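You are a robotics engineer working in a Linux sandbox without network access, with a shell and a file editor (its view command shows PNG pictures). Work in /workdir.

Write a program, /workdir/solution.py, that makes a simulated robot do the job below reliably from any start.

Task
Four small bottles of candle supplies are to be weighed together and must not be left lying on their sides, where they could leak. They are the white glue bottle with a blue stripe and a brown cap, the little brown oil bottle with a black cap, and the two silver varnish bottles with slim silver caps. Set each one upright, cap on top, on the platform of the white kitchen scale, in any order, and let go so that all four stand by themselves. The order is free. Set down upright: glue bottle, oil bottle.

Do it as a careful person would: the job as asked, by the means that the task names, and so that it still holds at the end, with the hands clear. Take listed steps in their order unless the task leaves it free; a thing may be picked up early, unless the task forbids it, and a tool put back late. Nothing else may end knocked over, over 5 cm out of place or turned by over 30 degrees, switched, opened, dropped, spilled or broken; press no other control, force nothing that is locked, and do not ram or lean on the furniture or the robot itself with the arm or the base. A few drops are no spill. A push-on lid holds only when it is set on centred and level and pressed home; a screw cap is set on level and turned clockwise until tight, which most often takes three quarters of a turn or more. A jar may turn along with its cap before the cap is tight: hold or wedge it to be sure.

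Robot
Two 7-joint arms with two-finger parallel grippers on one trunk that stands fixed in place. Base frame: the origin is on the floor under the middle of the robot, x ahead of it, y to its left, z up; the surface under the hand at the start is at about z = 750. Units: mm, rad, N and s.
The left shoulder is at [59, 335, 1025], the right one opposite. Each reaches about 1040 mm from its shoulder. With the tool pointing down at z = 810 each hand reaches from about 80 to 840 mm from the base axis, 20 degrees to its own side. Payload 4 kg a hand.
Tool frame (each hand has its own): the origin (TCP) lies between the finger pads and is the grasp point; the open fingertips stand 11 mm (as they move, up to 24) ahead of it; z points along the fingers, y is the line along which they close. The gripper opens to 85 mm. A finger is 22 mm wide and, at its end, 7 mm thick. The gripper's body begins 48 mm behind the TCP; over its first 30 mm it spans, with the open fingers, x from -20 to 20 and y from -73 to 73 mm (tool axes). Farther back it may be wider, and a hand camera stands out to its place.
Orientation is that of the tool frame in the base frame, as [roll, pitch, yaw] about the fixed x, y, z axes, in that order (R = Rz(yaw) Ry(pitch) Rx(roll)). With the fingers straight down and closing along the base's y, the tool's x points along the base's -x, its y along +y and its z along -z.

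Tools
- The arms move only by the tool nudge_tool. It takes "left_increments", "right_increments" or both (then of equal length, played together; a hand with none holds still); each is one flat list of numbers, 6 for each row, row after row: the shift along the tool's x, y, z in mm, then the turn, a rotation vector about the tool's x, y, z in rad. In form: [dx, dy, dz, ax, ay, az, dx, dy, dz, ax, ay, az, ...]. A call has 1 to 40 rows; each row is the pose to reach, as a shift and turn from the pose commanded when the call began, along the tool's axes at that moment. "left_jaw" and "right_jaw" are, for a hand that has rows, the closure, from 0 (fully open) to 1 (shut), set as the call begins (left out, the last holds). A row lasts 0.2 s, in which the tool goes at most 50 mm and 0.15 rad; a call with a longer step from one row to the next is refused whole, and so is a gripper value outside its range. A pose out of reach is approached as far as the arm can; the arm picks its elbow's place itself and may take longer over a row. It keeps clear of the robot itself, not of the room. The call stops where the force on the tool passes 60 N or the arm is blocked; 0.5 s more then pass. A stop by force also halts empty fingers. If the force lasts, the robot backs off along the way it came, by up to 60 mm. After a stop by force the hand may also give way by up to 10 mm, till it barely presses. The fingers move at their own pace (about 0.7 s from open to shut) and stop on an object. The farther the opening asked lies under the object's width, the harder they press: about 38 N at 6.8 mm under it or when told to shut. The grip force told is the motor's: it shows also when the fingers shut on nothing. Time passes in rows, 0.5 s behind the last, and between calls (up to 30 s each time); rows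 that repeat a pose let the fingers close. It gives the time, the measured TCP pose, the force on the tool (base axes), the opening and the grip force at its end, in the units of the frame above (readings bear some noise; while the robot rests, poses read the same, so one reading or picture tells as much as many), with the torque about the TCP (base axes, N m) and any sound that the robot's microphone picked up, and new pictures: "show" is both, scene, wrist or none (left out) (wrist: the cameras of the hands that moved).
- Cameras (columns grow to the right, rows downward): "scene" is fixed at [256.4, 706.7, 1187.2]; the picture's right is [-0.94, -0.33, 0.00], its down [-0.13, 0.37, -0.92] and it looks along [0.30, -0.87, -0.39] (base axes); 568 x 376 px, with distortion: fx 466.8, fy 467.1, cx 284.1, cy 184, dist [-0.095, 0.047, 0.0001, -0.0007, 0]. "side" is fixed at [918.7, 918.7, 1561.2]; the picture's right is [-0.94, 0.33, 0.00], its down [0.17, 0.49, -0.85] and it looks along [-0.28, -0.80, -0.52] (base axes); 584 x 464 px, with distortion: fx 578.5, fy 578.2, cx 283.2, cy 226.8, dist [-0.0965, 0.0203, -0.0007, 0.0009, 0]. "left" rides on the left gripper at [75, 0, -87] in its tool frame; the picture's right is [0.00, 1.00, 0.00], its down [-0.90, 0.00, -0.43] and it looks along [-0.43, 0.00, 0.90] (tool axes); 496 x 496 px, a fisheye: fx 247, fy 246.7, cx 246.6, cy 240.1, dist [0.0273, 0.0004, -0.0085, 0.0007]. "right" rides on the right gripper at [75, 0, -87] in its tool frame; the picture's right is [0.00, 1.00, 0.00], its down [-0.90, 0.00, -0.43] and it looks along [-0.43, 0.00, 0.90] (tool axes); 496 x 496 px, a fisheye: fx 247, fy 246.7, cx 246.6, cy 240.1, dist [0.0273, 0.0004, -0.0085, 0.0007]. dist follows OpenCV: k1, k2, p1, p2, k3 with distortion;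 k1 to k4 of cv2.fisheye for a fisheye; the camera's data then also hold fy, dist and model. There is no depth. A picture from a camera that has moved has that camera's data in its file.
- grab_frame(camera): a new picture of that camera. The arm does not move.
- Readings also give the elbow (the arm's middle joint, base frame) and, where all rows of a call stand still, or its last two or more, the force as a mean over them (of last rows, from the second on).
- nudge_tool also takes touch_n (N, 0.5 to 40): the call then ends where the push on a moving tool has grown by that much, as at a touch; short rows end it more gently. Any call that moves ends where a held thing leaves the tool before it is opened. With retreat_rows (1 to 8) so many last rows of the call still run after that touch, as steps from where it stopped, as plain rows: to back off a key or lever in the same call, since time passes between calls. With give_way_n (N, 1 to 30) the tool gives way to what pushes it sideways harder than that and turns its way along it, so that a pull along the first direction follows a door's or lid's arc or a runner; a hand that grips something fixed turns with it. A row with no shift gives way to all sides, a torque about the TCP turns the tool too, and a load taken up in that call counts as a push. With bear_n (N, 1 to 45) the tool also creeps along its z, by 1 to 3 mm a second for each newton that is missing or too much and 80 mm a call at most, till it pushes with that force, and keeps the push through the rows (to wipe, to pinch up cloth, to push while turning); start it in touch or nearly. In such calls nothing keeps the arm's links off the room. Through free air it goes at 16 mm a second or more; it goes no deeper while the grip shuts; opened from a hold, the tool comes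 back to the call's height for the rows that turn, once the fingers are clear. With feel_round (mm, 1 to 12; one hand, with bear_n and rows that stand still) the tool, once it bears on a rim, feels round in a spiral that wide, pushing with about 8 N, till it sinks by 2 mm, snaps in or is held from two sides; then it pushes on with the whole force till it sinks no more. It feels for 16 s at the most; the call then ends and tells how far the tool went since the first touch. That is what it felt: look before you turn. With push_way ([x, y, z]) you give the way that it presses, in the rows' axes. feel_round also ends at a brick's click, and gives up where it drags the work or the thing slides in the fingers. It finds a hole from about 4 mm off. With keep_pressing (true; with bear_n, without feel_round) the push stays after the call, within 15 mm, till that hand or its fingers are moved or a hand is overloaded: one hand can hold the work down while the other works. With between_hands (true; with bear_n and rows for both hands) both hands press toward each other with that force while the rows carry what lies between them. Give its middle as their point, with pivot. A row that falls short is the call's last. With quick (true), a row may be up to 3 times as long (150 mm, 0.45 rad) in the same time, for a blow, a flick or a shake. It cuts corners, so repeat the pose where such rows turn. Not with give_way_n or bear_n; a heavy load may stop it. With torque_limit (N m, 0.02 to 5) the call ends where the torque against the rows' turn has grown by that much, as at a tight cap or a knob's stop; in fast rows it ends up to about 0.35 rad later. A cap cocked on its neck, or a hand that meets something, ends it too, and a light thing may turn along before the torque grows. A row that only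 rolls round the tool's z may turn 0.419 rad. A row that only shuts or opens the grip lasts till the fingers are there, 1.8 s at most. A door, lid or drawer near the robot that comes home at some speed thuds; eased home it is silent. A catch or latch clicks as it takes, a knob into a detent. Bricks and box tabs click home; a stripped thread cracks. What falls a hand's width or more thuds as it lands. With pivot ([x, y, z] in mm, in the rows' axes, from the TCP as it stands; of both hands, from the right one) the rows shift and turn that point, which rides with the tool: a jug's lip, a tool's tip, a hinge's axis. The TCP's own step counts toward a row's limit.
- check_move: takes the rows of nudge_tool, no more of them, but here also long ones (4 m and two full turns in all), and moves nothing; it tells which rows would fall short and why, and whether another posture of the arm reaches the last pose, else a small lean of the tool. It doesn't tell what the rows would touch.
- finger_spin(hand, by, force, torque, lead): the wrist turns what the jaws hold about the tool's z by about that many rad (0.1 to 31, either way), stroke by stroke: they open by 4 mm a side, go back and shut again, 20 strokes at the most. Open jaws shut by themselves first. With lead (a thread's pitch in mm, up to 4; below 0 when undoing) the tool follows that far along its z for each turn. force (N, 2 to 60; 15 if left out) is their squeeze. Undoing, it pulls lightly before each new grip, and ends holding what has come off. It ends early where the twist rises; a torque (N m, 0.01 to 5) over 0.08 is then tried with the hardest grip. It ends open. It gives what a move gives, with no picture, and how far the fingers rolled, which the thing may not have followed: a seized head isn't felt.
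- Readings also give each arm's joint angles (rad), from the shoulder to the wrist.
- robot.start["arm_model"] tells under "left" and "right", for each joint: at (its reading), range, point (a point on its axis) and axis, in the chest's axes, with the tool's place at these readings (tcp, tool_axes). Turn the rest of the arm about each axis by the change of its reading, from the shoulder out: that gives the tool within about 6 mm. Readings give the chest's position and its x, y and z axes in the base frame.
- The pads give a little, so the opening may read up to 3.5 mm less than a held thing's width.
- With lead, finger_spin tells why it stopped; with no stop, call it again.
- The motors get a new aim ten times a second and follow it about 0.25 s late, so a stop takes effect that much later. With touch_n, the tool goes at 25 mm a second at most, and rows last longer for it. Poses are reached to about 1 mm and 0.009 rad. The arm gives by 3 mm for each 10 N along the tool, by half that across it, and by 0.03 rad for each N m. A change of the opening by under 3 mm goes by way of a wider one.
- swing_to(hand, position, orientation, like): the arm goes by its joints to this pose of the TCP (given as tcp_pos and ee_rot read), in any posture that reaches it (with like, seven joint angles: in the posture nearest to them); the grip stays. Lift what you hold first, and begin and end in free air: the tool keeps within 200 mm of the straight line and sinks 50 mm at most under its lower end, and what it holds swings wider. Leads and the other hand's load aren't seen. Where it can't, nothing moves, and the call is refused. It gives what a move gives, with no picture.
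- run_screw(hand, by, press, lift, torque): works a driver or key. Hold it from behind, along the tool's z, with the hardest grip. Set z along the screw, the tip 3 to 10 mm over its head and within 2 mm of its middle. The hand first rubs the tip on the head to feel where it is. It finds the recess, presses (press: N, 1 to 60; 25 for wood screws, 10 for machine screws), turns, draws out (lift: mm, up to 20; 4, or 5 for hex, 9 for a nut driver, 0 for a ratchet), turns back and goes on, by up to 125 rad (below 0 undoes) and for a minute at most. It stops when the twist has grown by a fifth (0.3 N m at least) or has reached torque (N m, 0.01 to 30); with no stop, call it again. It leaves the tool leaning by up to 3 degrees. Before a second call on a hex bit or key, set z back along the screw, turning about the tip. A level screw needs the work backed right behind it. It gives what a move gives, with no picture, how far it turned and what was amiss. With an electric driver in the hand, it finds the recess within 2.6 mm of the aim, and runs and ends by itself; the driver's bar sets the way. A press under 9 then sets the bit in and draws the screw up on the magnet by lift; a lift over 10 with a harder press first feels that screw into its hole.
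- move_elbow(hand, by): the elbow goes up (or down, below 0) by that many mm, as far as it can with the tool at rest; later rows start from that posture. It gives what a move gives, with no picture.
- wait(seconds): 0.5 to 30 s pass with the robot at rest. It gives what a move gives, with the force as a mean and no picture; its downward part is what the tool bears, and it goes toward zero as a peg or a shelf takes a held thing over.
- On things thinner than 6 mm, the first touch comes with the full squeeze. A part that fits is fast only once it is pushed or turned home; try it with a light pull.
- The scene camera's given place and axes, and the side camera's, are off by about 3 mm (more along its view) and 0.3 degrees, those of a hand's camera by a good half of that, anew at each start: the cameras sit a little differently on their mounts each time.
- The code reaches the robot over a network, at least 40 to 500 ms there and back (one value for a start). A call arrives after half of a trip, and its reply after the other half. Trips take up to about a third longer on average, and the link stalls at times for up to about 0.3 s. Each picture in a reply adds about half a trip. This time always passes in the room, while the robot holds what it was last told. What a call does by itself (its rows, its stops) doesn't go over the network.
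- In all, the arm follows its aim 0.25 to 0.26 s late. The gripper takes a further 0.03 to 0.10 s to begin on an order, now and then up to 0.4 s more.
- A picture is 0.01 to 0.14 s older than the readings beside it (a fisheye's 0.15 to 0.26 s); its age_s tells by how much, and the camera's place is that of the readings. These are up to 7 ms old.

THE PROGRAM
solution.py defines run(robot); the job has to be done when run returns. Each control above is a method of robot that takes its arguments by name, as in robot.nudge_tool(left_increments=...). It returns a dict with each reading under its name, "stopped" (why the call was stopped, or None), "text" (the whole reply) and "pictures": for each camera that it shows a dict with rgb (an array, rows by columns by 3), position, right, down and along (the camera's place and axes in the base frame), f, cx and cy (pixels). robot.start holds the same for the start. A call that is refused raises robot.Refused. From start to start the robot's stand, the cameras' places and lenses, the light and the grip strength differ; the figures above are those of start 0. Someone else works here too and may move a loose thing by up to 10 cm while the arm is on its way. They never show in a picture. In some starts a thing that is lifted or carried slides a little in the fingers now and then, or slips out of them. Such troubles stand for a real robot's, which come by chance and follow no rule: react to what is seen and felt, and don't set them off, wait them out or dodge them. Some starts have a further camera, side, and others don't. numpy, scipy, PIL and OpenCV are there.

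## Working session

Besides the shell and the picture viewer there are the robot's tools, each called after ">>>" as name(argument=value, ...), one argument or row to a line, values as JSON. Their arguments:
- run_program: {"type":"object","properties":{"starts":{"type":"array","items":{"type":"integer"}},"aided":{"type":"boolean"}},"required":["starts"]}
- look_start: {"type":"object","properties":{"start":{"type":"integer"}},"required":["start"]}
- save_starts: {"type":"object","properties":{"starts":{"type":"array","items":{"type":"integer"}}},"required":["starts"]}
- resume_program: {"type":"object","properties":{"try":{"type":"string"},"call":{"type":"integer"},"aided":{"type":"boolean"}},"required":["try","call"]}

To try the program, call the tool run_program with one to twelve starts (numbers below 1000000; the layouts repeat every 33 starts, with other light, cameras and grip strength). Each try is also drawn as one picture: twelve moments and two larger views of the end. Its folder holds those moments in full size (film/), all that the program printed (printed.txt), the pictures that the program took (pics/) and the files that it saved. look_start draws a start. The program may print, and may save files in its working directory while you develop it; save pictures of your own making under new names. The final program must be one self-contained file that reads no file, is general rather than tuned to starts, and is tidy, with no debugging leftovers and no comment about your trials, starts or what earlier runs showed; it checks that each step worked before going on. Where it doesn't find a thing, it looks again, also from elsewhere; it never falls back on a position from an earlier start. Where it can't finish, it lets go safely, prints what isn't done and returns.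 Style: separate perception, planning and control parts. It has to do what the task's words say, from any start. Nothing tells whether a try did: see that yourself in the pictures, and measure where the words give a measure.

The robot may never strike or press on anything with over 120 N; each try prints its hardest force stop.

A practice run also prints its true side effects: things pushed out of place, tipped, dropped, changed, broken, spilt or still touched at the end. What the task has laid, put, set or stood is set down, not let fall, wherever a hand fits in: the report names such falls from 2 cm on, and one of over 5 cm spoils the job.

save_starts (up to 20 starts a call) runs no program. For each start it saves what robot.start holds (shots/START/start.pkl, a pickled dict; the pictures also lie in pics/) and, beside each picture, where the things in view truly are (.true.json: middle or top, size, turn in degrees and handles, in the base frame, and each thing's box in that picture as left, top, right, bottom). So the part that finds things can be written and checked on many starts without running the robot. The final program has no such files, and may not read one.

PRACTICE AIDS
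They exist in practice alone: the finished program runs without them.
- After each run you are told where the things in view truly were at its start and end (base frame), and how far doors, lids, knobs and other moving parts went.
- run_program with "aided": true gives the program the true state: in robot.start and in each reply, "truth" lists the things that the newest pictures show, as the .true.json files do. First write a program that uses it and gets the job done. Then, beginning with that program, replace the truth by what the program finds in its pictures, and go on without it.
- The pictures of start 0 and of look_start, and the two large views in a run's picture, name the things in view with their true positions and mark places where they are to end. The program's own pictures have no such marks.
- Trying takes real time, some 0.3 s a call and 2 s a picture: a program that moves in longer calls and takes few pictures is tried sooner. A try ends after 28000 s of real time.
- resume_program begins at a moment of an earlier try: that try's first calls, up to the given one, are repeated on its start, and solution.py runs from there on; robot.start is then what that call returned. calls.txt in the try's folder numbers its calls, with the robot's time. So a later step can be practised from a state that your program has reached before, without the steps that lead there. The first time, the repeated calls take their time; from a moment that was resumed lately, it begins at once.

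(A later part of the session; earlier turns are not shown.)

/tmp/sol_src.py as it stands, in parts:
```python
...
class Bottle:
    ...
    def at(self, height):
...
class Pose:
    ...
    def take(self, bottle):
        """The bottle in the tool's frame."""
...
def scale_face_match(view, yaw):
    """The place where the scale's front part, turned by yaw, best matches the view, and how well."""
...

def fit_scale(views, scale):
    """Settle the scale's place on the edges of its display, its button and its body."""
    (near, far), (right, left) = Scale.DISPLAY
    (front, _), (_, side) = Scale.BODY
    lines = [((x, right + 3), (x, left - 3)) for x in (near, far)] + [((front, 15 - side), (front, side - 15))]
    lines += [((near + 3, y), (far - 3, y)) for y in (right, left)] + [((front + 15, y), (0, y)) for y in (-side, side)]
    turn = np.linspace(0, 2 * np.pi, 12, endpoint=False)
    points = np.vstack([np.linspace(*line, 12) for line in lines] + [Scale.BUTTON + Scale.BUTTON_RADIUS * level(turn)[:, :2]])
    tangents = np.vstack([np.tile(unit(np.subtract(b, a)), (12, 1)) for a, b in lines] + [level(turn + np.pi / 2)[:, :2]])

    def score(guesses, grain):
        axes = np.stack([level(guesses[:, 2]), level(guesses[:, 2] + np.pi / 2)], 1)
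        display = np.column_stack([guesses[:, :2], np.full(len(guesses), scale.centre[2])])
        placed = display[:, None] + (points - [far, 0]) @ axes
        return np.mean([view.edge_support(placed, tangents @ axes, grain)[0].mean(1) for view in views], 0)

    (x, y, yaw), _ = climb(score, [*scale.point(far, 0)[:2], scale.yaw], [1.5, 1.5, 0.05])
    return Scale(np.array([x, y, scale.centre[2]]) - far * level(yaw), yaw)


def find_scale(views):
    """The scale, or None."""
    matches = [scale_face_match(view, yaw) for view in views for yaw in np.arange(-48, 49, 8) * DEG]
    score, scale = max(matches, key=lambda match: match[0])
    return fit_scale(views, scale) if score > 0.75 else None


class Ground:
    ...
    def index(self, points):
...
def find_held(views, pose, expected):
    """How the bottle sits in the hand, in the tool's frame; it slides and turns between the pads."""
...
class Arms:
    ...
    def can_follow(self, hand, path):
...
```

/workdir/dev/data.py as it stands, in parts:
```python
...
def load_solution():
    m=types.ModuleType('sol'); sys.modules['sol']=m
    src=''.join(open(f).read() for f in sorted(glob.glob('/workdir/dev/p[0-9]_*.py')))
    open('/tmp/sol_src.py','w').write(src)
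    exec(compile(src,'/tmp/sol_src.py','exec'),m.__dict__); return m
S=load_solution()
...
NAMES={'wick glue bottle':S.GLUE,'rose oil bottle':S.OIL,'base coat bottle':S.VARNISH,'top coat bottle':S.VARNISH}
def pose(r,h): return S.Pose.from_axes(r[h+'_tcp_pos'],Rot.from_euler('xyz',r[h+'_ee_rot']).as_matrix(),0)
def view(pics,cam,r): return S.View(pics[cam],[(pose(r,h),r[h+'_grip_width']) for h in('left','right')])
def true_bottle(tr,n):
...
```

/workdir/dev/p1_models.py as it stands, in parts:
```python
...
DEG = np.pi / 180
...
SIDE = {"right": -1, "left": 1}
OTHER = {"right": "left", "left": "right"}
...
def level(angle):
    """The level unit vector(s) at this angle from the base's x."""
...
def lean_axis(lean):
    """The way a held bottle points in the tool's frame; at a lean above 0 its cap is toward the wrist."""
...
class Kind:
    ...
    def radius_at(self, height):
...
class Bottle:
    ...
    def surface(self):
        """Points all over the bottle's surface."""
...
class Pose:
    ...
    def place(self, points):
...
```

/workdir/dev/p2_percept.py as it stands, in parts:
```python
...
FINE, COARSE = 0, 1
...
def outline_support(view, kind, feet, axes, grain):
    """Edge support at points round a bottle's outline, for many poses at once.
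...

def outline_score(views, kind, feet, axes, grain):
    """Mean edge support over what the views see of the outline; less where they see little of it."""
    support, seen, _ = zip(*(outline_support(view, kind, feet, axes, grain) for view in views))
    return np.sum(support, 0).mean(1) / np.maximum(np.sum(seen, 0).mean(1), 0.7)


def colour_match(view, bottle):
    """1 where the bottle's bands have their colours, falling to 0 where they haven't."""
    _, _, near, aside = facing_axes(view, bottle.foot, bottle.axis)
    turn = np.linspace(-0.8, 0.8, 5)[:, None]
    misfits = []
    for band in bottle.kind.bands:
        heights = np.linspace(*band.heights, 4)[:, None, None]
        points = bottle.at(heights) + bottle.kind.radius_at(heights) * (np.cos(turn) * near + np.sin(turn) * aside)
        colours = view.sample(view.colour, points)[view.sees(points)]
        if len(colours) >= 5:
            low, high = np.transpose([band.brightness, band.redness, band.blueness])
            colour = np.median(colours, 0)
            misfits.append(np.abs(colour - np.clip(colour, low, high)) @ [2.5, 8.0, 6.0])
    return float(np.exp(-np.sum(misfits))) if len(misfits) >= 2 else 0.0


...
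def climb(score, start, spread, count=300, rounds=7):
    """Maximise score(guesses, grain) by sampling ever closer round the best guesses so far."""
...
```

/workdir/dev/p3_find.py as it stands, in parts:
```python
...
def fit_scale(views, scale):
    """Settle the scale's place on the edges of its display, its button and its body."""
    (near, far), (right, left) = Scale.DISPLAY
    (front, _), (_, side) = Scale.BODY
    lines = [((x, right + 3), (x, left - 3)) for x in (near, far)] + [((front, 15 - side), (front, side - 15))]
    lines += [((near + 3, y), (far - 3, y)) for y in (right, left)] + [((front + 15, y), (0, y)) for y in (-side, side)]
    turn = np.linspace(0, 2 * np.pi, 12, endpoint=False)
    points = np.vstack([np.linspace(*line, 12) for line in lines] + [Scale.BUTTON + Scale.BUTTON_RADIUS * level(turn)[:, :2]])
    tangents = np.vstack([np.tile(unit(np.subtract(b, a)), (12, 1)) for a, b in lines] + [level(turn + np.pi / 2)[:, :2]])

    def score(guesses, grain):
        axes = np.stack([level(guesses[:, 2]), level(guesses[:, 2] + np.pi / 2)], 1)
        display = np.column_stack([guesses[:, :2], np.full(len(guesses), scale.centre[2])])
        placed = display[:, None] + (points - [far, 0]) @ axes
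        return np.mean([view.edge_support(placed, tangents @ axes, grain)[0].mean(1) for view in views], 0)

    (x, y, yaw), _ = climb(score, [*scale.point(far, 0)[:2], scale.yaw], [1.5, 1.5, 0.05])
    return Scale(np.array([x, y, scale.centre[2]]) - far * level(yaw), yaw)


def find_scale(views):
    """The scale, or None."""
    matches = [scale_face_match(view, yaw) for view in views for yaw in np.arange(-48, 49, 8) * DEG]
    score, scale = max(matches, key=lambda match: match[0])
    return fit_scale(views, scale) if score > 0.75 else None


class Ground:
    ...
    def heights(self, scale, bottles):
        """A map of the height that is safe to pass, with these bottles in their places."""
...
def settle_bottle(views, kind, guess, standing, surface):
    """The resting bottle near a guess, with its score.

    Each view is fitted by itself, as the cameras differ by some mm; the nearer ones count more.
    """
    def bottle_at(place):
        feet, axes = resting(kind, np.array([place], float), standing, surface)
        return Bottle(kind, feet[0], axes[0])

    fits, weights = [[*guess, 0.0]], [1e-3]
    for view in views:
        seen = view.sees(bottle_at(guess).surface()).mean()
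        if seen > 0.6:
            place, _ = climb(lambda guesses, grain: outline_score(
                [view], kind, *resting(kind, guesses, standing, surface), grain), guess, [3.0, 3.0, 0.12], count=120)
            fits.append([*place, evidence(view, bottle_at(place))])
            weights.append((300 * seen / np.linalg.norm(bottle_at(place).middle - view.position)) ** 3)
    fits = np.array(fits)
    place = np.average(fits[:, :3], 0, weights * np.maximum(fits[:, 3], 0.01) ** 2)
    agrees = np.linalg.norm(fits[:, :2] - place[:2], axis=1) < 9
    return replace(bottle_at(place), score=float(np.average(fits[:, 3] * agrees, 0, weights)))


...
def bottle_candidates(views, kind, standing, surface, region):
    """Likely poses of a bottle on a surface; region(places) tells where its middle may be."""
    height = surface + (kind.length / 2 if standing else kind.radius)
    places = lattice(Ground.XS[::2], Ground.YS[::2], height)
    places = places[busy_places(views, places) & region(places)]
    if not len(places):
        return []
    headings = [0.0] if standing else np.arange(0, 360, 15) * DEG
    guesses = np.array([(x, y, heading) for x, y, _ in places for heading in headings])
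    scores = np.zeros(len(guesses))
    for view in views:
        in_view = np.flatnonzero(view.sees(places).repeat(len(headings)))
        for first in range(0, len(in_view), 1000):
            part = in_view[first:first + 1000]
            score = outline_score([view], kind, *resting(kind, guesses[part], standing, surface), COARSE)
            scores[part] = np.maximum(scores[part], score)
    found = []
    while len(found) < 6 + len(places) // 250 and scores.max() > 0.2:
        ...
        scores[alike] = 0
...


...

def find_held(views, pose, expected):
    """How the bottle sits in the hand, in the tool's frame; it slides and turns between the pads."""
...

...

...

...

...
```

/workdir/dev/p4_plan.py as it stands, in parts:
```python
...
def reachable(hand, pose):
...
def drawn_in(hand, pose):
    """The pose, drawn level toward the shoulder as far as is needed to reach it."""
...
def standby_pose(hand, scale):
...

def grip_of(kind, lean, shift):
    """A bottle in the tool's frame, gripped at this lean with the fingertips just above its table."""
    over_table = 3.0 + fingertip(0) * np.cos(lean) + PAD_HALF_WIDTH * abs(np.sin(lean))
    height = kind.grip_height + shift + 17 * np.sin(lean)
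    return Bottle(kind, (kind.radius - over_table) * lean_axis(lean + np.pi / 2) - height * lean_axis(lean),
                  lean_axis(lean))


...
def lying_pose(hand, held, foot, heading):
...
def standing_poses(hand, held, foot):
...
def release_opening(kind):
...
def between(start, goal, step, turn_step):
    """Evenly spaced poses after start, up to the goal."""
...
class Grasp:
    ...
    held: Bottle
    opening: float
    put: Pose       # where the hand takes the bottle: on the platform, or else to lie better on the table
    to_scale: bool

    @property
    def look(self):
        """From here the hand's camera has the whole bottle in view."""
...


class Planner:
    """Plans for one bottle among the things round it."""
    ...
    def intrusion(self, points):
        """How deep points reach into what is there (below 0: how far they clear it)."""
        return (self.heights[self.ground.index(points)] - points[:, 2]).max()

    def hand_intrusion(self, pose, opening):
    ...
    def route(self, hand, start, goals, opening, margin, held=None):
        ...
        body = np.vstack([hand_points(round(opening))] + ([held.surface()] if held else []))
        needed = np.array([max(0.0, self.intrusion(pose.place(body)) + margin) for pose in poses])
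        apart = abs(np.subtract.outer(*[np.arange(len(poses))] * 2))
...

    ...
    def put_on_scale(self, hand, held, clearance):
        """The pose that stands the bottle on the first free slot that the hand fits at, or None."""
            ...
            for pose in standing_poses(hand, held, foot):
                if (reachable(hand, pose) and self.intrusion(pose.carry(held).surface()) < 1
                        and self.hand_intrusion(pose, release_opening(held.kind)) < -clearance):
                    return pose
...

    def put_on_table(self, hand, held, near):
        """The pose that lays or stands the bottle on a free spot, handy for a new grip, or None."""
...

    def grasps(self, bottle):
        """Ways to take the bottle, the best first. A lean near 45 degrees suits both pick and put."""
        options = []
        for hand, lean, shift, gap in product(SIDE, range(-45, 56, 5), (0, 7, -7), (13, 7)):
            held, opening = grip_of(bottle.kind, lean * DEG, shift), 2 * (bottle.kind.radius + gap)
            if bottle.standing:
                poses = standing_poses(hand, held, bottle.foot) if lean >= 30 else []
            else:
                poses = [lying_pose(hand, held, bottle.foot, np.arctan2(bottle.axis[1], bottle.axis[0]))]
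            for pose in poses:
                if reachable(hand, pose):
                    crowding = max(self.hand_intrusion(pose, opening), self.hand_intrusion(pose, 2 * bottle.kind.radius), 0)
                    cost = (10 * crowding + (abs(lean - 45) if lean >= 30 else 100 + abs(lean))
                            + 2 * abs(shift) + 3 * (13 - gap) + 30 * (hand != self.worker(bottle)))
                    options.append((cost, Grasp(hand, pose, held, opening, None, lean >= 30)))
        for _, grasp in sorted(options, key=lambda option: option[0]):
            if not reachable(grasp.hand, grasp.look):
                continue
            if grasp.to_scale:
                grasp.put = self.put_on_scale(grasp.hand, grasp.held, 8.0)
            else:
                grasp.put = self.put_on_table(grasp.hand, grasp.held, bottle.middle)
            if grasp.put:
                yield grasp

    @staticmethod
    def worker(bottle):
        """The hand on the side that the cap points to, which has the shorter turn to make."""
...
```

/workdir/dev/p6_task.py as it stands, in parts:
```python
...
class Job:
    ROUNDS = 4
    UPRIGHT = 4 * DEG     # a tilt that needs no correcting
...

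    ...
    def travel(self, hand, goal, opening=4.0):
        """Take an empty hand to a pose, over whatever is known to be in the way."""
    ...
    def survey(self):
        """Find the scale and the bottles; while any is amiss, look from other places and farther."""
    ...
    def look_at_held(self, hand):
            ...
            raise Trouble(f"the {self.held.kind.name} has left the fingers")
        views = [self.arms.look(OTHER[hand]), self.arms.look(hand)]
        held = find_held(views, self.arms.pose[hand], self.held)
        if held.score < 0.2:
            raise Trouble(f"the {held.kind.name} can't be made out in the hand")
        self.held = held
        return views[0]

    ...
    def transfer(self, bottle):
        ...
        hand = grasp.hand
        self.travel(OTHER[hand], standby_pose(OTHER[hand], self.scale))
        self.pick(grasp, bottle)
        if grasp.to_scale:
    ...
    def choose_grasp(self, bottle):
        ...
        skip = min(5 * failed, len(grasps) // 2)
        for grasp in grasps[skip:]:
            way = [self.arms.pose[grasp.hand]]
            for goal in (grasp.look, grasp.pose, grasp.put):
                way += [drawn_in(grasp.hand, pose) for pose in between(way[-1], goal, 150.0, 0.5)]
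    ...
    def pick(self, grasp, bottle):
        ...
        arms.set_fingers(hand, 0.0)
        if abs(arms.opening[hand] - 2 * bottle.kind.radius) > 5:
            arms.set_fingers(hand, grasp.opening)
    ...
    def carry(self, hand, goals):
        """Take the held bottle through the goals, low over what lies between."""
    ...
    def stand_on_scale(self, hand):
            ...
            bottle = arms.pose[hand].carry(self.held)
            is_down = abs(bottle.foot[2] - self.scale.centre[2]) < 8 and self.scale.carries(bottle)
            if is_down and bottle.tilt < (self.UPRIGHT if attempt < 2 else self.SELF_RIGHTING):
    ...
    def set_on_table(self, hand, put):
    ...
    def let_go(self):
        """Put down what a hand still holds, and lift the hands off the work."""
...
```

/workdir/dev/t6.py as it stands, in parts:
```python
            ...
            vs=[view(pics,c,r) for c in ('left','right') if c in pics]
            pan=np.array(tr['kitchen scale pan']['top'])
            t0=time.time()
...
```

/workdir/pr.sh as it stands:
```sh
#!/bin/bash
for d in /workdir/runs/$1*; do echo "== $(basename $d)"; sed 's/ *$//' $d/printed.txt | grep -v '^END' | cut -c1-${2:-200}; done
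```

```bash
cd /workdir; ./pr.sh 011 170 | grep -v 'close \|stood\|grasp'
```

```text
== 011_start18
  8 survey t=13 scale [842. -29. 768.] -1.1 [('g', 0.86, 'L', 617, -337), ('o', 0.85, 'L', 549, -22), ('v', 0.52, 'L', 547, 138), ('v', 0.51, 'L', 546, -178)]
  19 held w32.5 glue 0.79 [640 -27 785] tilt 1 err [ 1 -1 -1] 0.5 true tilt 2
  23 held w32.5 glue 0.94 [867 -72 767] tilt 0 err [ 1  0 -2] 0.2 true tilt 0
  37 held w30.3 varn 0.54 [638 -26 790] tilt 0 err [ 1 -2 -2] 1.9 true tilt 2
  41 held w30.3 varn 0.71 [869  13 766] tilt 2 err [ 2  0 -2] 0.9 true tilt 2
  55 held w22.3 oil  0.70 [637 -27 789] tilt 2 err [ 0 -1 -1] 0.2 true tilt 1
  59 held w22.3 oil  0.81 [808 -70 767] tilt 0 err [ 1  0 -1] 1.5 true tilt 1
  73 held w29.9 varn 0.51 [639 -27 789] tilt 1 err [ 1 -1 -1] 0.9 true tilt 0
  77 held w29.9 varn 0.66 [807  17 766] tilt 1 err [ 1  1 -3] 0.3 true tilt 1
  88 survey t=189 scale [841. -30. 768.] -1.2 [('o', 0.93, 'S', 804, -72), ('g', 0.92, 'S', 862, -73), ('v', 0.77, 'S', 804, 13), ('v', 0.68, 'S', 864, 11)]
All four bottles stand on the scale.
time 202.8 calls 90 pics 32
== 011_start19
  8 survey t=11 scale [844.  22. 768.] -0.7 [('g', 0.84, 'L', 618, -287), ('o', 0.84, 'L', 550, 28), ('v', 0.59, 'L', 548, 192), ('v', 0.54, 'L', 548, -127)]
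  19 held w32.6 glue 0.84 [641  25 789] tilt 1 err [ 2 -1  0] 2.5 true tilt 1
  23 held w32.6 glue 1.05 [870 -20 768] tilt 0 err [ 3 -1 -1] 1.5 true tilt 1
  37 held w30.4 varn 0.62 [641  24 789] tilt 1 err [ 0 -3 -1] 1.3 true tilt 2
  41 held w30.4 varn 0.73 [873  65 767] tilt 2 err [ 2 -2 -2] 1.1 true tilt 1
  55 held w22.3 oil  0.73 [639  19 789] tilt 0 err [0 0 0] 1.3 true tilt 1
  59 held w22.3 oil  0.97 [808 -18 768] tilt 1 err [ 0 -1  0] 0.8 true tilt 1
  73 held w30.4 varn 0.63 [641  22 790] tilt 5 err [ 2  0 -1] 2.3 true tilt 2
  77 held w30.4 varn 0.69 [809  65 768] tilt 1 err [ 2  0 -1] 2.0 true tilt 3
  88 survey t=174 scale [844.  22. 768.] -1.3 [('o', 0.94, 'S', 807, -17), ('g', 0.89, 'S', 867, -20), ('v', 0.81, 'S', 806, 65), ('v', 0.69, 'S', 870, 66)]
All four bottles stand on the scale.
time 185.5 calls 90 pics 32
== 011_start20
  8 survey t=11 scale [844.  23. 768.] -0.5 [('g', 0.9, 'L', 615, -286), ('o', 0.81, 'L', 550, 28), ('v', 0.59, 'L', 549, 191), ('v', 0.55, 'L', 546, -126)]
  19 held w32.2 glue 0.80 [641  23 789] tilt 0 err [ 3 -1 -3] 1.5 true tilt 1
  23 held w32.2 glue 1.03 [871 -19 765] tilt 2 err [ 4 -2 -3] 2.0 true tilt 0
  37 held w30.0 varn 0.49 [642  21 788] tilt 1 err [ 1 -2 -4] 0.1 true tilt 2
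  41 held w30.0 varn 0.77 [871  67 764] tilt 2 err [ 2 -1 -5] 1.7 true tilt 1
  55 held w22.3 oil  0.65 [638  24 790] tilt 3 err [ 0 -1 -3] 1.9 true tilt 2
  59 held w22.3 oil  1.01 [810 -19 766] tilt 2 err [ 0  0 -2] 0.4 true tilt 2
  73 held w30.4 varn 0.63 [642  25 784] tilt 0 err [ 3  0 -6] 1.7 true tilt 2
  77 held w30.4 varn 0.69 [808  65 764] tilt 2 err [ 0 -1 -4] 0.9 true tilt 2
  88 survey t=172 scale [842.  20. 768.] -1.2 [('g', 0.9, 'S', 863, -18), ('o', 0.9, 'S', 806, -19), ('v', 0.76, 'S', 804, 63), ('v', 0.64, 'S', 865, 66)]
All four bottles stand on the scale.
time 184.3 calls 90 pics 32
== 011_start21
  8 survey t=10 scale [845.  23. 768.] -0.5 [('g', 0.86, 'L', 619, -288), ('o', 0.83, 'L', 551, 29), ('v', 0.58, 'L', 550, 193), ('v', 0.54, 'L', 548, -127)]
  19 held w32.4 glue 0.82 [641  25 787] tilt 3 err [2 0 0] 2.9 true tilt 0
  23 held w32.4 glue 0.97 [868 -21 769] tilt 2 err [ 0 -1  0] 0.7 true tilt 3
  37 held w30.3 varn 0.60 [639  25 790] tilt 2 err [-1  0  0] 1.0 true tilt 2
  41 held w30.3 varn 0.82 [874  65 768] tilt 2 err [ 2 -1 -1] 2.5 true tilt 1
  55 held w22.3 oil  0.67 [639  24 789] tilt 1 err [ 0 -1  1] 2.5 true tilt 2
  59 held w22.3 oil  0.90 [810 -19 769] tilt 1 err [-1 -1  1] 0.6 true tilt 1
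  73 held w30.6 varn 0.63 [640  25 788] tilt 4 err [0 1 0] 2.8 true tilt 2
  77 held w30.6 varn 0.67 [810  64 768] tilt 1 err [0 0 0] 1.1 true tilt 2
  88 survey t=176 scale [845.  23. 768.] -0.4 [('g', 0.93, 'S', 869, -21), ('o', 0.92, 'S', 810, -18), ('v', 0.84, 'S', 810, 63), ('v', 0.71, 'S', 872, 65)]
All four bottles stand on the scale.
time 188.4 calls 90 pics 32
== 011_start22
  8 survey t=12 scale [842.  20. 768.] -1.2 [('g', 0.85, 'L', 615, -288), ('o', 0.83, 'L', 548, 27), ('v', 0.56, 'L', 547, 188), ('v', 0.52, 'L', 545, -128)]
  19 held w32.3 glue 0.78 [639  24 783] tilt 3 err [ 2  0 -2] 0.6 true tilt 3
  23 held w32.3 glue 0.97 [867 -22 766] tilt 0 err [ 1  0 -3] 1.6 true tilt 1
  37 held w30.1 varn 0.57 [639  24 788] tilt 2 err [ 0 -1 -4] 5.3 true tilt 2
  41 held w30.1 varn 0.77 [868  62 766] tilt 3 err [ 0 -1 -3] 3.4 true tilt 5
   STOP 52 stopped in row 3 (right hand): the held thing left the tool; the commanded pose is now the measured one
Looking again, since the right hand was stopped in row 3 (right hand): the held thing left the tool; the commanded pose is now the measured one.
  61 survey t=128 scale [842.  21. 768.] -0.9 [('g', 0.94, 'S', 861, -23), ('o', 0.82, 'L', 548, 23), ('v', 0.69, 'S', 864, 61), ('v', 0.55, 'L', 547, 189)]
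  72 held w22.5 oil  0.71 [638  23 789] tilt 3 err [-1 -2 -1] 2.7 true tilt 1
  76 held w22.5 oil  0.81 [810 -20 767] tilt 3 err [ 3  0 -1] 1.1 true tilt 2
   STOP 87 stopped in row 8 (right hand): the held thing left the tool; the commanded pose is now the measured one
Looking again, since the right hand was stopped in row 8 (right hand): the held thing left the tool; the commanded pose is now the measured one.
  96 survey t=208 scale [842.  20. 768.] -1.1 [('g', 0.92, 'S', 862, -24), ('o', 0.91, 'S', 803, -21), ('v', 0.71, 'S', 865, 60), ('v', 0.6, 'L', 575, 126)]
   CHECK 97 right hand would fall short: row 8 (row 8: the arm would meet the other arm; short by 46.0 mm and 0.227 rad; another posture of the arm reaches the last pose)
   CHECK 98 right hand would fall short: row 7, 8, 9 (row 7: the arm would meet the other arm; short by 64.0 mm and 0.419 rad; another posture of the arm reaches the last
   CHECK 99 right hand would fall short: row 6, 7, 8, 9 (row 6: the arm would meet the other arm; short by 21.0 mm and 0.209 rad; another posture of the arm reaches the l
   CHECK 100 right hand would fall short: row 7, 8, 9 (row 7: the arm would meet the other arm; short by 25.0 mm and 0.157 rad; another posture of the arm reaches the las
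   CHECK 101 right hand would fall short: row 8 (row 8: the arm would meet the other arm; short by 46.0 mm and 0.227 rad; another posture of the arm reaches the last pose
   CHECK 102 right hand would fall short: row 6, 7, 8, 9 (row 6: the arm would meet the other arm; short by 21.0 mm and 0.209 rad; another posture of the arm reaches the 
   CHECK 103 right hand would fall short: row 7, 8, 9 (row 7: the arm would meet the other arm; short by 64.0 mm and 0.419 rad; another posture of the arm reaches the las
   CHECK 104 right hand would fall short: row 6, 7, 8, 9 (row 6: the arm would meet the other arm; short by 43.0 mm and 0.401 rad; another posture of the arm reaches the 
   CHECK 105 right hand would fall short: row 7, 8, 9 (row 7: the arm would meet the other arm; short by 25.0 mm and 0.157 rad; another posture of the arm reaches the las
  116 held w30.0 varn 0.64 [639  25 784] tilt 0 err [ 3  1 -5] 1.8 true tilt 2
  120 held w30.0 varn 0.75 [806  62 765] tilt 1 err [ 2  0 -4] 0.8 true tilt 2
  131 survey t=268 scale [841.  25. 768.] 1.1 [('o', 0.9, 'S', 803, -20), ('g', 0.9, 'S', 862, -23), ('v', 0.82, 'S', 802, 60), ('v', 0.72, 'S', 865, 61)]
All four bottles stand on the scale.
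time 282.1 calls 133 pics 42
== 011_start9
  8 survey t=10 scale [794.  22. 768.] -1.3 [('g', 0.85, 'L', 567, -285), ('o', 0.77, 'L', 500, 28), ('v', 0.58, 'L', 497, -126), ('v', 0.55, 'L', 497, 193)]
  19 held w32.4 glue 0.69 [593  28 791] tilt 5 err [1 0 1] 5.3 true tilt 0
  23 held w32.4 glue 0.85 [818 -20 769] tilt 1 err [ 1  1 -1] 3.5 true tilt 5
  37 held w30.5 varn 0.61 [592  29 791] tilt 3 err [ 1  2 -2] 1.2 true tilt 2
  41 held w30.0 varn 0.65 [821  61 766] tilt 2 err [ 1  0 -2] 3.8 true tilt 0
  55 held w22.5 oil  0.59 [586  24 792] tilt 0 err [-2 -1  0] 1.2 true tilt 1
  59 held w22.5 oil  0.72 [759 -17 769] tilt 0 err [0 0 1] 3.4 true tilt 3
  73 held w30.4 varn 0.54 [592  31 784] tilt 4 err [ 3  3 -2] 2.3 true tilt 2
  77 held w30.4 varn 0.64 [756  60 767] tilt 3 err [-3 -2 -2] 1.7 true tilt 2
  88 survey t=179 scale [793.  22. 768.] -1.2 [('o', 0.95, 'S', 758, -17), ('g', 0.94, 'S', 815, -22), ('v', 0.78, 'S', 758, 60), ('v', 0.68, 'S', 819, 60)]
All four bottles stand on the scale.
time 192.5 calls 90 pics 32
```

```bash
cd /workdir/dev; cat > ev_held.py <<'E'
from viz import *
import sys,time
def cases(pats):
    for pat in pats:
      for f in sorted(glob.glob(f'/workdir/runs/{pat}*/log.pkl')):
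        L=[e for e in pickle.load(open(f,'rb')) if e[1]=='look_at_held']
        for a,b in zip(L[::2],L[1::2]):
            r=a[3]; hand=list(b[2])[0]; P=pose(r,hand); held=a[6]; tr=b[5]
            ts=[true_bottle(tr,m) for m in NAMES if NAMES[m].name==held[0]]; ts=[t for t in ts if t]
            if not ts: continue
            t=min(ts,key=lambda t:np.linalg.norm(t.middle-P.at))
            if np.linalg.norm(t.middle-P.at)>60: continue
            yield f[14:25]+':%d'%a[0],[view(e[2],list(e[2])[0],r) for e in (a,b)],P,S.Bottle(t.kind,held[1],held[2]),P.take(t)
if __name__=='__main__':
    rng=np.random.default_rng(0); res={}
    for name,vs,P,exp,t in cases(sys.argv[1:]):
        for label,V in (('both',vs),('watch',vs[:1]),('own',vs[1:])):
          for off in (0,1):
            e=S.grip_of(t.kind,t.lean+off*rng.uniform(-.45,.45),0)
            e.foot=t.foot+t.axis*0+off*rng.uniform(-5,30)*t.axis if False else e.foot+off*rng.uniform(-5,25)*e.axis
            h=S.find_held(V,P,e)
            res.setdefault((label,off,'stage' if P.at[0]<680 else 'slot'),[]).append((np.degrees(h.lean-t.lean),np.linalg.norm(h.foot-t.foot),h.score))
    for k,a in sorted(res.items()):
        a=np.array(a); print(k,len(a),'mean %.1f sd %.1f max %.1f | foot med %.1f max %.1f | score min %.2f'%(a[:,0].mean(),a[:,0].std(),abs(a[:,0]).max(),np.median(a[:,1]),a[:,1].max(),a[:,2].min()))
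E
time python ev_held.py 011
```

```text
('both', 0, 'slot') 24 mean 0.6 sd 1.6 max 3.9 | foot med 2.7 max 5.3 | score min 0.64
('both', 0, 'stage') 24 mean 0.4 sd 2.3 max 5.8 | foot med 2.2 max 6.6 | score min 0.49
('both', 1, 'slot') 24 mean 0.6 sd 1.6 max 3.4 | foot med 2.6 max 5.3 | score min 0.62
('both', 1, 'stage') 24 mean 0.6 sd 1.9 max 5.7 | foot med 2.3 max 6.6 | score min 0.45
('own', 0, 'slot') 24 mean -5.4 sd 6.6 max 35.7 | foot med 3.5 max 8.0 | score min 0.54
('own', 0, 'stage') 24 mean -4.7 sd 7.6 max 35.9 | foot med 4.5 max 15.3 | score min 0.56
('own', 1, 'slot') 24 mean -4.9 sd 3.2 max 16.3 | foot med 4.0 max 8.4 | score min 0.46
('own', 1, 'stage') 24 mean -5.2 sd 7.5 max 36.1 | foot med 4.5 max 9.7 | score min 0.56
('watch', 0, 'slot') 24 mean 0.3 sd 1.0 max 2.1 | foot med 3.0 max 5.0 | score min 0.49
('watch', 0, 'stage') 24 mean 0.3 sd 1.3 max 2.5 | foot med 2.8 max 4.1 | score min 0.59
('watch', 1, 'slot') 24 mean 0.2 sd 1.1 max 2.3 | foot med 3.0 max 5.3 | score min 0.46
('watch', 1, 'stage') 24 mean 0.2 sd 1.6 max 5.0 | foot med 2.8 max 7.1 | score min 0.56
real	0m40.909s
user	0m40.692s
sys	0m0.232s
```

```bash
cd /workdir/dev; cat > ev_scale.py <<'E'
from viz import *
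import sys,re
np.set_printoptions(precision=1,suppress=True,linewidth=200)
src=open('/tmp/sol_src.py').read()
a=src.index('def fit_scale'); b=src.index('def find_scale')
variants={'now':src[a:b],'nosides':src[a:b].replace(" + [((front + 15, y), (0, y)) for y in (-side, side)]","")}
fs={}
for k,v in variants.items():
    d=dict(S.__dict__); exec(v,d); fs[k]=d['fit_scale']
res={}
for f in sorted(glob.glob('/workdir/runs/01[01]*/log.pkl')):
    L=pickle.load(open(f,'rb')); pan=np.array(L[-1][5]['kitchen scale pan']['top'])
    for lab,es in (('table',L[0:2]),('near',L[2:4]),('watch',L[5:6]),('end',L[-2:])):
        vs=[view(e[2],list(e[2])[0],e[3]) for e in es]
        m=max([S.scale_face_match(v,y) for v in vs for y in np.arange(-48,49,8)*S.DEG],key=lambda m:m[0])
        for k,fn in fs.items():
            sc=fn(vs,m[1]); res.setdefault((lab,k),[]).append([*(sc.centre-pan)[:2],sc.yaw/S.DEG,m[0]*100])
for k,a in res.items(): a=np.array(a); print(k,a.mean(0),a.std(0),a[:,3].min())
E
python ev_scale.py
```

```text
('table', 'now') [-0.5 -2.9 -0.3 87.4] [1.8 1.2 0.3 1.8] 85.23378372192383
('table', 'nosides') [-0.5 -2.1  0.  87.4] [1.8 1.  0.2 1.8] 85.23378372192383
('near', 'now') [ 0.3 -3.1 -0.8 83.6] [1.  1.2 0.4 0.9] 82.28646516799927
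('near', 'nosides') [ 0.2 -1.9 -0.2 83.6] [0.9 1.2 0.4 0.9] 82.28646516799927
('watch', 'now') [ 1.7 -1.7 -0.3 84.6] [1.7 3.  0.8 0.8] 82.94491767883301
('watch', 'nosides') [ 1.8 -2.3 -0.6 84.6] [1.8 1.8 0.2 0.8] 82.94491767883301
('end', 'now') [-0.2 -3.1 -0.6 84.1] [1.2 1.5 0.8 0.6] 83.35378170013428
('end', 'nosides') [-0.3 -1.9 -0.1 84.1] [1.2 1.1 0.3 0.6] 83.35378170013428
```

```bash
cd /workdir/dev; python - <<'E'
s=open('p3_find.py').read()
s=s.replace('''    lines += [((near + 3, y), (far - 3, y)) for y in (right, left)] + [((front + 15, y), (0, y)) for y in (-side, side)]
''','''    lines += [((near + 3, y), (far - 3, y)) for y in (right, left)]
''').replace('its button and its body.','its button and its front.').replace('score > 0.75','score > 0.74')
a=s.index('def find_held')
s=s[:a]+'''def find_held(view, pose, expected):
    """How the bottle sits in the hand, in the tool's frame; it can slide and turn between the pads."""
    kind, pads = expected.kind, np.array([0.0, 0.0, 12.0])

    def in_tool(guesses):
        height, across, lean = guesses.T
        return pads - height[:, None] * lean_axis(lean) + across[:, None] * lean_axis(lean + np.pi / 2), lean_axis(lean)

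    from_foot = pads - expected.foot
    usual = np.array([from_foot @ expected.axis, -from_foot @ lean_axis(expected.lean + np.pi / 2), expected.lean])

    def score(guesses, grain):
        feet, axes = in_tool(guesses)
        change = (((guesses - usual) / [35, 15, 35 * DEG]) ** 2).sum(1)
        return outline_score(view, kind, pose.place(feet), axes @ pose.axes.T, grain) - 0.2 * change / (2 + change)

    guesses = np.array(list(product(np.arange(8, kind.length, 4), np.arange(-12, 13, 4),
                                    expected.lean + np.arange(-60, 61, 6) * DEG)))
    starts = [usual, guesses[np.argsort(-score(guesses, COARSE))[:12]]]
    best, support = max((climb(score, start, [3, 2, 4 * DEG]) for start in starts), key=lambda fit: fit[1])
    feet, axes = in_tool(best[None])
    return Bottle(kind, feet[0], axes[0], support)
'''
s=s.replace('''outline_score(
                [view], kind''','''outline_score(
                view, kind''').replace('outline_score([view], kind','outline_score(view, kind')
open('p3_find.py','w').write(s)

s=open('p2_percept.py').read()
a=s.index('def outline_score'); b=s.index('def colour_match')
s=s[:a]+'''def outline_score(view, kind, feet, axes, grain):
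    """Mean edge support over what the view sees of the outline; less where it sees little of it."""
    support, seen, _ = outline_support(view, kind, feet, axes, grain)
    return support.mean(1) / np.maximum(seen.mean(1), 0.7)


'''+s[b:]
open('p2_percept.py','w').write(s)

s=open('p1_models.py').read()
s=s.replace('''    @property
    def radius(self):''','''    def width_at(self, height):
        """The fingers' opening on the bottle, with the pads' middle at this height."""
        return 2 * self.radius_at(height + np.linspace(-10, 10, 9)).max()

    @property
    def radius(self):''')
open('p1_models.py','w').write(s)

s=open('p4_plan.py').read()
s=s.replace('''def grip_of(kind, lean, shift):''','''def grip_of(kind, lean, height):''').replace('''    height = kind.grip_height + shift + 17 * np.sin(lean)
    return Bottle(kind, (kind.radius - over_table) * lean_axis(lean + np.pi / 2) - height * lean_axis(lean),
                  lean_axis(lean))
''','''    foot = (kind.radius - over_table) * lean_axis(lean + np.pi / 2) - (height + 17 * np.sin(lean)) * lean_axis(lean)
    return Bottle(kind, foot, lean_axis(lean))
''')
s=s.replace('''    opening: float
    put: Pose ''','''    width: float    # of the fingers on the bottle
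    opening: float  # of the fingers on their way to it
    put: Pose ''')
s=s.replace('''        """How deep points reach into what is there (below 0: how far they clear it)."""
        return (self.heights[self.ground.index(points)] - points[:, 2]).max()
''','''        """How deep points reach into what is there (below 0: how far they clear it)."""
        return self.heights[self.ground.index(points)] - points[:, 2]
''')
s=s.replace('self.intrusion(pose.place(body)) + margin','self.intrusion(pose.place(body)).max() + margin').replace('.surface()) < 1','.surface()).max() < 1').replace('release_opening(held.kind)) < ','release_opening(held.kind)).max() < ')
a=s.index('    def grasps'); b=s.index('    @staticmethod\n    def worker')
s=s[:a]+'''    def grasps(self, bottle):
        """Ways to take the bottle, the best first.

        A lean near 45 degrees suits both picking and standing it up. Where no such lean is in reach,
        a steeper grip serves to lay the bottle another way round.
        """
        kind, options = bottle.kind, []
        for hand, lean, shift, gap in product(SIDE, range(-45, 56, 5), (0, 7, -7, -14, 30), (13, 7)):
            held = grip_of(kind, lean * DEG, kind.grip_height + shift)
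            width, to_scale = kind.width_at(kind.grip_height + shift), lean >= 30
            if bottle.standing:
                poses = standing_poses(hand, held, bottle.foot) if to_scale else []
            else:
                poses = [lying_pose(hand, held, bottle.foot, np.arctan2(bottle.axis[1], bottle.axis[0]))]
            for pose in (pose for pose in poses if reachable(hand, pose)):
                crowding = sum(self.hand_intrusion(pose, opening).clip(0).sum() for opening in (width, width + 2 * gap))
                cost = (crowding + (abs(lean - 45) if to_scale else 100 + abs(lean))
                        + 2 * abs(shift) + 3 * (13 - gap) + 30 * (hand != self.worker(bottle)))
                options.append((cost, hand, pose, held, width, width + 2 * gap, to_scale))
        for _, hand, pose, held, width, opening, to_scale in sorted(options, key=lambda option: option[0]):
            put = self.put_on_scale(hand, held, 8.0) if to_scale else self.put_on_table(hand, held, bottle.middle)
            grasp = Grasp(hand, pose, held, width, opening, put, to_scale)
            if put and reachable(hand, grasp.look):
                yield grasp

'''+s[b:]
open('p4_plan.py','w').write(s)

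s=open('p6_task.py').read()
s=s.replace('''        views = [self.arms.look(OTHER[hand]), self.arms.look(hand)]
        held = find_held(views, self.arms.pose[hand], self.held)
''','''        view = self.arms.look(OTHER[hand])
        held = find_held(view, self.arms.pose[hand], self.held)
''').replace('return views[0]','return view')
s=s.replace('''        self.travel(OTHER[hand], standby_pose(OTHER[hand], self.scale))
        self.pick''','''        self.pick''')
s=s.replace('''        for grasp in grasps[skip:]:
''','''        for grasp in grasps[skip:]:
            self.travel(OTHER[grasp.hand], standby_pose(OTHER[grasp.hand], self.scale))
''')
s=s.replace('2 * bottle.kind.radius) > 5','grasp.width) > 5').replace('abs(bottle.foot[2] - self.scale.centre[2]) < 8','bottle.foot[2] - self.scale.centre[2] < 8').replace('ROUNDS = 4','ROUNDS = 8')
open('p6_task.py','w').write(s)
E
cat > scr1.py <<'E'

def _lay(job,bottle,x,y,heading,standing,surface,rng):
    others=[o for o in job.bottles if o is not bottle]; P=Planner(job.ground,job.scale,others); k=bottle.kind
    for hand in rng.permutation(list(SIDE)):
      for lean in ([45,40,35] if standing else [0,15,-15,30,-30,45,-45]):
        held=grip_of(k,lean*DEG,k.grip_height)
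        pose=lying_pose(hand,held,bottle.foot,np.arctan2(bottle.axis[1],bottle.axis[0]))
        if standing: put=standing_poses(hand,held,np.array([x,y,surface]))[1]
        else: put=lying_pose(hand,held,np.array([x,y,surface+k.radius])-k.length/2*level(heading),heading)
        g=Grasp(str(hand),pose,held,2*k.radius,2*k.radius+26,put,False)
        if not(reachable(hand,pose) and reachable(hand,put) and reachable(hand,g.look)): continue
        if P.hand_intrusion(put,release_opening(k)).max()>0 or P.intrusion(put.carry(held).surface()).max()>2 or P.hand_intrusion(pose,g.opening).max()>0: continue
        job.travel(OTHER[hand],standby_pose(OTHER[hand],job.scale))
        way=[job.arms.pose[hand]]
        for goal in (g.look,g.pose,g.put): way+=[drawn_in(hand,q) for q in between(way[-1],goal,150,.5)]
        if not job.arms.can_follow(g.hand,way[1:]): continue
        job.pick(g,bottle); job.set_on_table(g.hand,put)
        print('  SCRAMBLED',k.name,int(x),int(y),int(heading/DEG),standing,surface,hand,lean); return True
    return False
def _before(job,p):
    rng=np.random.default_rng(int(p.start['left_tcp_pos'][2]*10+p.start['right_tcp_pos'][0]*10))
    job.survey(); c=job.scale.centre
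    for bottle in [job.bottles[i] for i in rng.permutation(4)[:3]]:
        for t in range(40):
            mode=rng.choice(['lie','stand','scale'],p=[.6,.2,.2]) if t%8==0 else mode
            if mode=='scale': x,y,z=c[0]+rng.uniform(-90,20),c[1]+rng.uniform(-20,40),c[2]
            else: x,y,z=c[0]+rng.uniform(-400,-170),c[1]+rng.uniform(-380,330),750.
            try:
                if _lay(job,bottle,x,y,rng.uniform(-np.pi,np.pi),mode=='stand',z,rng): break
            except Trouble as e:
                print('  scramble trouble',e); job.let_go(); job.tried=[]; return
    job.tried=[]; print('  ---- scrambled at call',p.n)
E
./build.sh tail.py scr1.py
```

```text
1303 ../solution.py
```

>>> run_program(
  starts=[23,24,25,26],
  aided=true,
)

```text
start 23: the program ran to its end; ended at 288 s after 123 calls; force stops 0; side effects: none; picture: runs/012_start23/film.png
truly, at the start (base frame, mm): wick glue bottle middle [604.0, -273.0, 766.0], turned -135.0 degrees; kitchen scale pan top [843.0, 25.0, 768.0], turned -90.0 degrees; rose oil bottle middle [550.0, 41.0, 762.0], turned 11.0 degrees; top coat bottle middle [550.0, 211.0, 765.0], turned -90.0 degrees; base coat bottle middle [548.0, -108.0, 765.0], turned -14.0 degrees; top coat bottle cap middle [550.0, 171.0, 766.0], turned -90.0 degrees; base coat bottle cap middle [548.0, -148.0, 766.0], turned -14.0 degrees; soy wax cube middle [549.0, 103.0, 759.0], turned -86.0 degrees; green wax cactus middle [550.0, -220.0, 764.0], turned -90.0 degrees; soy wax cube middle [550.0, 282.0, 759.0], turned -90.0 degrees; soy wax cube middle [550.0, -40.0, 759.0], turned -90.0 degrees; rose oil bottle cap middle [555.0, 5.0, 761.0], turned 11.0 degrees; wick glue bottle cap middle [634.0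, -303.0, 766.0], turned -135.0 degrees; seven-cup succulent mould middle [761.0, -163.0, 836.0], turned -80.0 degrees
truly, at the end (base frame, mm): wick glue bottle middle [805.0, 64.0, 789.0], turned -27.0 degrees; kitchen scale pan top [843.0, 25.0, 768.0], turned -90.0 degrees; rose oil bottle middle [805.0, -21.0, 793.0], turned 35.0 degrees; top coat bottle middle [868.0, -19.0, 788.0], turned -3.0 degrees; base coat bottle middle [866.0, 64.0, 788.0], turned 25.0 degrees; seven-cup succulent mould middle [761.0, -163.0, 836.0], turned -80.0 degrees; green wax cactus middle [550.0, -220.0, 764.0], turned -90.0 degrees; soy wax cube middle [549.0, 103.0, 759.0], turned -86.0 degrees; round candle glass middle [760.0, 160.0, 773.0], turned -90.0 degrees; wick glue bottle cap middle [805.0, 64.0, 832.0], turned -27.0 degrees; tool case lid middle [823.0, -175.0, 815.0], turned to -0.0 degrees (shut 0.0, open 100.0); soy wax cube middle [550.0, 282.0, 759.0], turned -90.0 degrees; tabbed wick middle [800.0, 215.0, 785.0], turned -90.0 degrees; soy wax cube middle [550.0, -40.0, 759.0], turned -90.0 degrees; kitchen scale tare button middle [739.0, -30.0, 769.0], slid to -0.0 (shut 0.0, open 2.0); brown mailer box middle [752.0, 300.0, 763.0], turned -88.0 degrees
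truly, parts that move: tool case lid turns from 0 (shut) to 100 (open) degrees: -0 at the start, -0 to -0 on the way, -0 at the end; kitchen scale tare button slides from 0 (shut) to 2 (open) mm: -0 at the start, -0 to -0 on the way, -0 at the end

start 24: the program ran to its end; ended at 372 s after 152 calls; force stops 0; side effects: none; picture: runs/012_start24/film.png
truly, at the start (base frame, mm): wick glue bottle middle [604.0, -273.0, 766.0], turned -135.0 degrees; kitchen scale pan top [843.0, 25.0, 768.0], turned -90.0 degrees; rose oil bottle middle [550.0, 41.0, 762.0], turned 11.0 degrees; top coat bottle middle [550.0, 211.0, 765.0], turned -90.0 degrees; base coat bottle middle [548.0, -108.0, 765.0], turned -14.0 degrees; base coat bottle cap middle [548.0, -148.0, 766.0], turned -14.0 degrees; top coat bottle cap middle [550.0, 171.0, 766.0], turned -90.0 degrees; green wax cactus middle [550.0, -220.0, 764.0], turned -90.0 degrees; soy wax cube middle [549.0, 103.0, 759.0], turned -86.0 degrees; soy wax cube middle [550.0, -40.0, 759.0], turned -90.0 degrees; soy wax cube middle [550.0, 282.0, 759.0], turned -90.0 degrees; rose oil bottle cap middle [555.0, 5.0, 761.0], turned 11.0 degrees; wick glue bottle cap middle [634.0, -303.0, 766.0], turned -135.0 degrees; seven-cup succulent mould middle [761.0, -163.0, 836.0], turned -80.0 degrees; kitchen scale tare button middle [739.0, -30.0, 769.0], slid to -0.0 (shut 0.0, open 2.0); round candle glass middle [760.0, 160.0, 773.0], turned -90.0 degrees
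truly, at the end (base frame, mm): wick glue bottle middle [865.0, 66.0, 789.0], turned -29.0 degrees; kitchen scale pan top [843.0, 25.0, 768.0], turned -90.0 degrees; rose oil bottle middle [808.0, 67.0, 793.0], turned 13.0 degrees; top coat bottle middle [867.0, -20.0, 788.0], turned 39.0 degrees; base coat bottle middle [810.0, -16.0, 788.0], turned -6.0 degrees; seven-cup succulent mould middle [761.0, -163.0, 836.0], turned -80.0 degrees; green wax cactus middle [550.0, -220.0, 764.0], turned -90.0 degrees; soy wax cube middle [549.0, 103.0, 759.0], turned -86.0 degrees; round candle glass middle [760.0, 160.0, 773.0], turned -90.0 degrees; tool case lid middle [823.0, -175.0, 815.0], turned to -0.0 degrees (shut 0.0, open 100.0); rose oil bottle cap middle [808.0, 67.0, 830.0], turned 13.0 degrees; soy wax cube middle [550.0, 282.0, 759.0], turned -90.0 degrees; tabbed wick middle [800.0, 215.0, 785.0], turned -90.0 degrees; soy wax cube middle [550.0, -40.0, 759.0], turned -90.0 degrees; kitchen scale tare button middle [739.0, -30.0, 769.0], slid to -0.0 (shut 0.0, open 2.0); brown mailer box middle [752.0, 300.0, 763.0], turned -88.0 degrees
truly, parts that move: kitchen scale tare button slides from 0 (shut) to 2 (open) mm: -0 at the start, -0 to -0 on the way, -0 at the end; tool case lid turns from 0 (shut) to 100 (open) degrees: -0 at the start, -0 to -0 on the way, -0 at the end

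start 25: the program ran to its end; ended at 357 s after 130 calls; force stops 0; side effects: none; picture: runs/012_start25/film.png
truly, at the start (base frame, mm): wick glue bottle middle [604.0, -273.0, 766.0], turned -135.0 degrees; kitchen scale pan top [843.0, 25.0, 768.0], turned -90.0 degrees; rose oil bottle middle [550.0, 41.0, 762.0], turned 11.0 degrees; top coat bottle middle [550.0, 211.0, 765.0], turned -90.0 degrees; base coat bottle middle [548.0, -108.0, 765.0], turned -14.0 degrees; top coat bottle cap middle [550.0, 171.0, 766.0], turned -90.0 degrees; soy wax cube middle [550.0, 282.0, 759.0], turned -90.0 degrees; soy wax cube middle [549.0, 103.0, 759.0], turned -86.0 degrees; base coat bottle cap middle [548.0, -148.0, 766.0], turned -14.0 degrees; green wax cactus middle [550.0, -220.0, 764.0], turned -90.0 degrees; rose oil bottle cap middle [555.0, 5.0, 761.0], turned 11.0 degrees; soy wax cube middle [550.0, -40.0, 759.0], turned -90.0 degrees; wick glue bottle cap middle [634.0, -303.0, 766.0], turned -135.0 degrees
truly, at the end (base frame, mm): wick glue bottle middle [866.0, -20.0, 789.0], turned -33.0 degrees; kitchen scale pan top [843.0, 25.0, 768.0], turned -90.0 degrees; rose oil bottle middle [871.0, 65.0, 793.0], turned 39.0 degrees; top coat bottle middle [808.0, 64.0, 788.0], turned 27.0 degrees; base coat bottle middle [814.0, -21.0, 788.0], turned 7.0 degrees; seven-cup succulent mould middle [761.0, -163.0, 836.0], turned -80.0 degrees; green wax cactus middle [550.0, -220.0, 764.0], turned -90.0 degrees; soy wax cube middle [549.0, 103.0, 759.0], turned -86.0 degrees; round candle glass middle [760.0, 160.0, 773.0], turned -90.0 degrees; tool case lid middle [823.0, -175.0, 815.0], turned to -0.0 degrees (shut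 0.0, open 100.0); top coat bottle cap middle [808.0, 64.0, 828.0], turned 27.0 degrees; soy wax cube middle [550.0, 282.0, 759.0], turned -90.0 degrees; tabbed wick middle [800.0, 215.0, 785.0], turned -90.0 degrees; soy wax cube middle [550.0, -40.0, 759.0], turned -90.0 degrees; kitchen scale tare button middle [739.0, -30.0, 769.0], slid to -0.0 (shut 0.0, open 2.0); brown mailer box middle [752.0, 300.0, 763.0], turned -88.0 degrees
truly, parts that move: tool case lid turns from 0 (shut) to 100 (open) degrees: -0 at the start, -0 to -0 on the way, -0 at the end; kitchen scale tare button slides from 0 (shut) to 2 (open) mm: -0 at the start, -0 to -0 on the way, -0 at the end

start 26: the program ran to its end; ended at 349 s after 141 calls; force stops 0; side effects: none; picture: runs/012_start26/film.png
truly, at the start (base frame, mm): wick glue bottle middle [604.0, -273.0, 766.0], turned -135.0 degrees; kitchen scale pan top [843.0, 25.0, 768.0], turned -90.0 degrees; rose oil bottle middle [550.0, 41.0, 762.0], turned 11.0 degrees; top coat bottle middle [550.0, 211.0, 765.0], turned -90.0 degrees; base coat bottle middle [548.0, -108.0, 765.0], turned -14.0 degrees; base coat bottle cap middle [548.0, -148.0, 766.0], turned -14.0 degrees; green wax cactus middle [550.0, -220.0, 764.0], turned -90.0 degrees; soy wax cube middle [550.0, -40.0, 759.0], turned -90.0 degrees; top coat bottle cap middle [550.0, 171.0, 766.0], turned -90.0 degrees; soy wax cube middle [549.0, 103.0, 759.0], turned -86.0 degrees; rose oil bottle cap middle [555.0, 5.0, 761.0], turned 11.0 degrees; soy wax cube middle [550.0, 282.0, 759.0], turned -90.0 degrees; wick glue bottle cap middle [634.0, -303.0, 766.0], turned -135.0 degrees; seven-cup succulent mould middle [761.0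, -163.0, 836.0], turned -80.0 degrees
truly, at the end (base frame, mm): wick glue bottle middle [867.0, 65.0, 789.0], turned -27.0 degrees; kitchen scale pan top [843.0, 25.0, 768.0], turned -90.0 degrees; rose oil bottle middle [805.0, -17.0, 793.0], turned 49.0 degrees; top coat bottle middle [870.0, -19.0, 788.0], turned 1.0 degrees; base coat bottle middle [806.0, 68.0, 788.0], turned 30.0 degrees; seven-cup succulent mould middle [761.0, -163.0, 836.0], turned -80.0 degrees; green wax cactus middle [550.0, -220.0, 764.0], turned -90.0 degrees; soy wax cube middle [549.0, 103.0, 759.0], turned -86.0 degrees; round candle glass middle [760.0, 160.0, 773.0], turned -90.0 degrees; tool case lid middle [823.0, -175.0, 815.0], turned to -0.0 degrees (shut 0.0, open 100.0); base coat bottle cap middle [806.0, 68.0, 828.0], turned 30.0 degrees; soy wax cube middle [550.0, 282.0, 759.0], turned -90.0 degrees; tabbed wick middle [800.0, 215.0, 785.0], turned -90.0 degrees; soy wax cube middle [550.0, -40.0, 759.0], turned -90.0 degrees; kitchen scale tare button middle [739.0, -30.0, 769.0], slid to -0.0 (shut 0.0, open 2.0); rose oil bottle cap middle [805.0, -17.0, 830.0], turned 49.0 degrees
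truly, parts that move: tool case lid turns from 0 (shut) to 100 (open) degrees: -0 at the start, -0 to -0 on the way, -0 at the end; kitchen scale tare button slides from 0 (shut) to 2 (open) mm: -0 at the start, -0 to -0 on the way, -0 at the end; dial turns from 0 (shut) to 355 (open) degrees: 0 at the start, 0 to 0 on the way, 0 at the end
```

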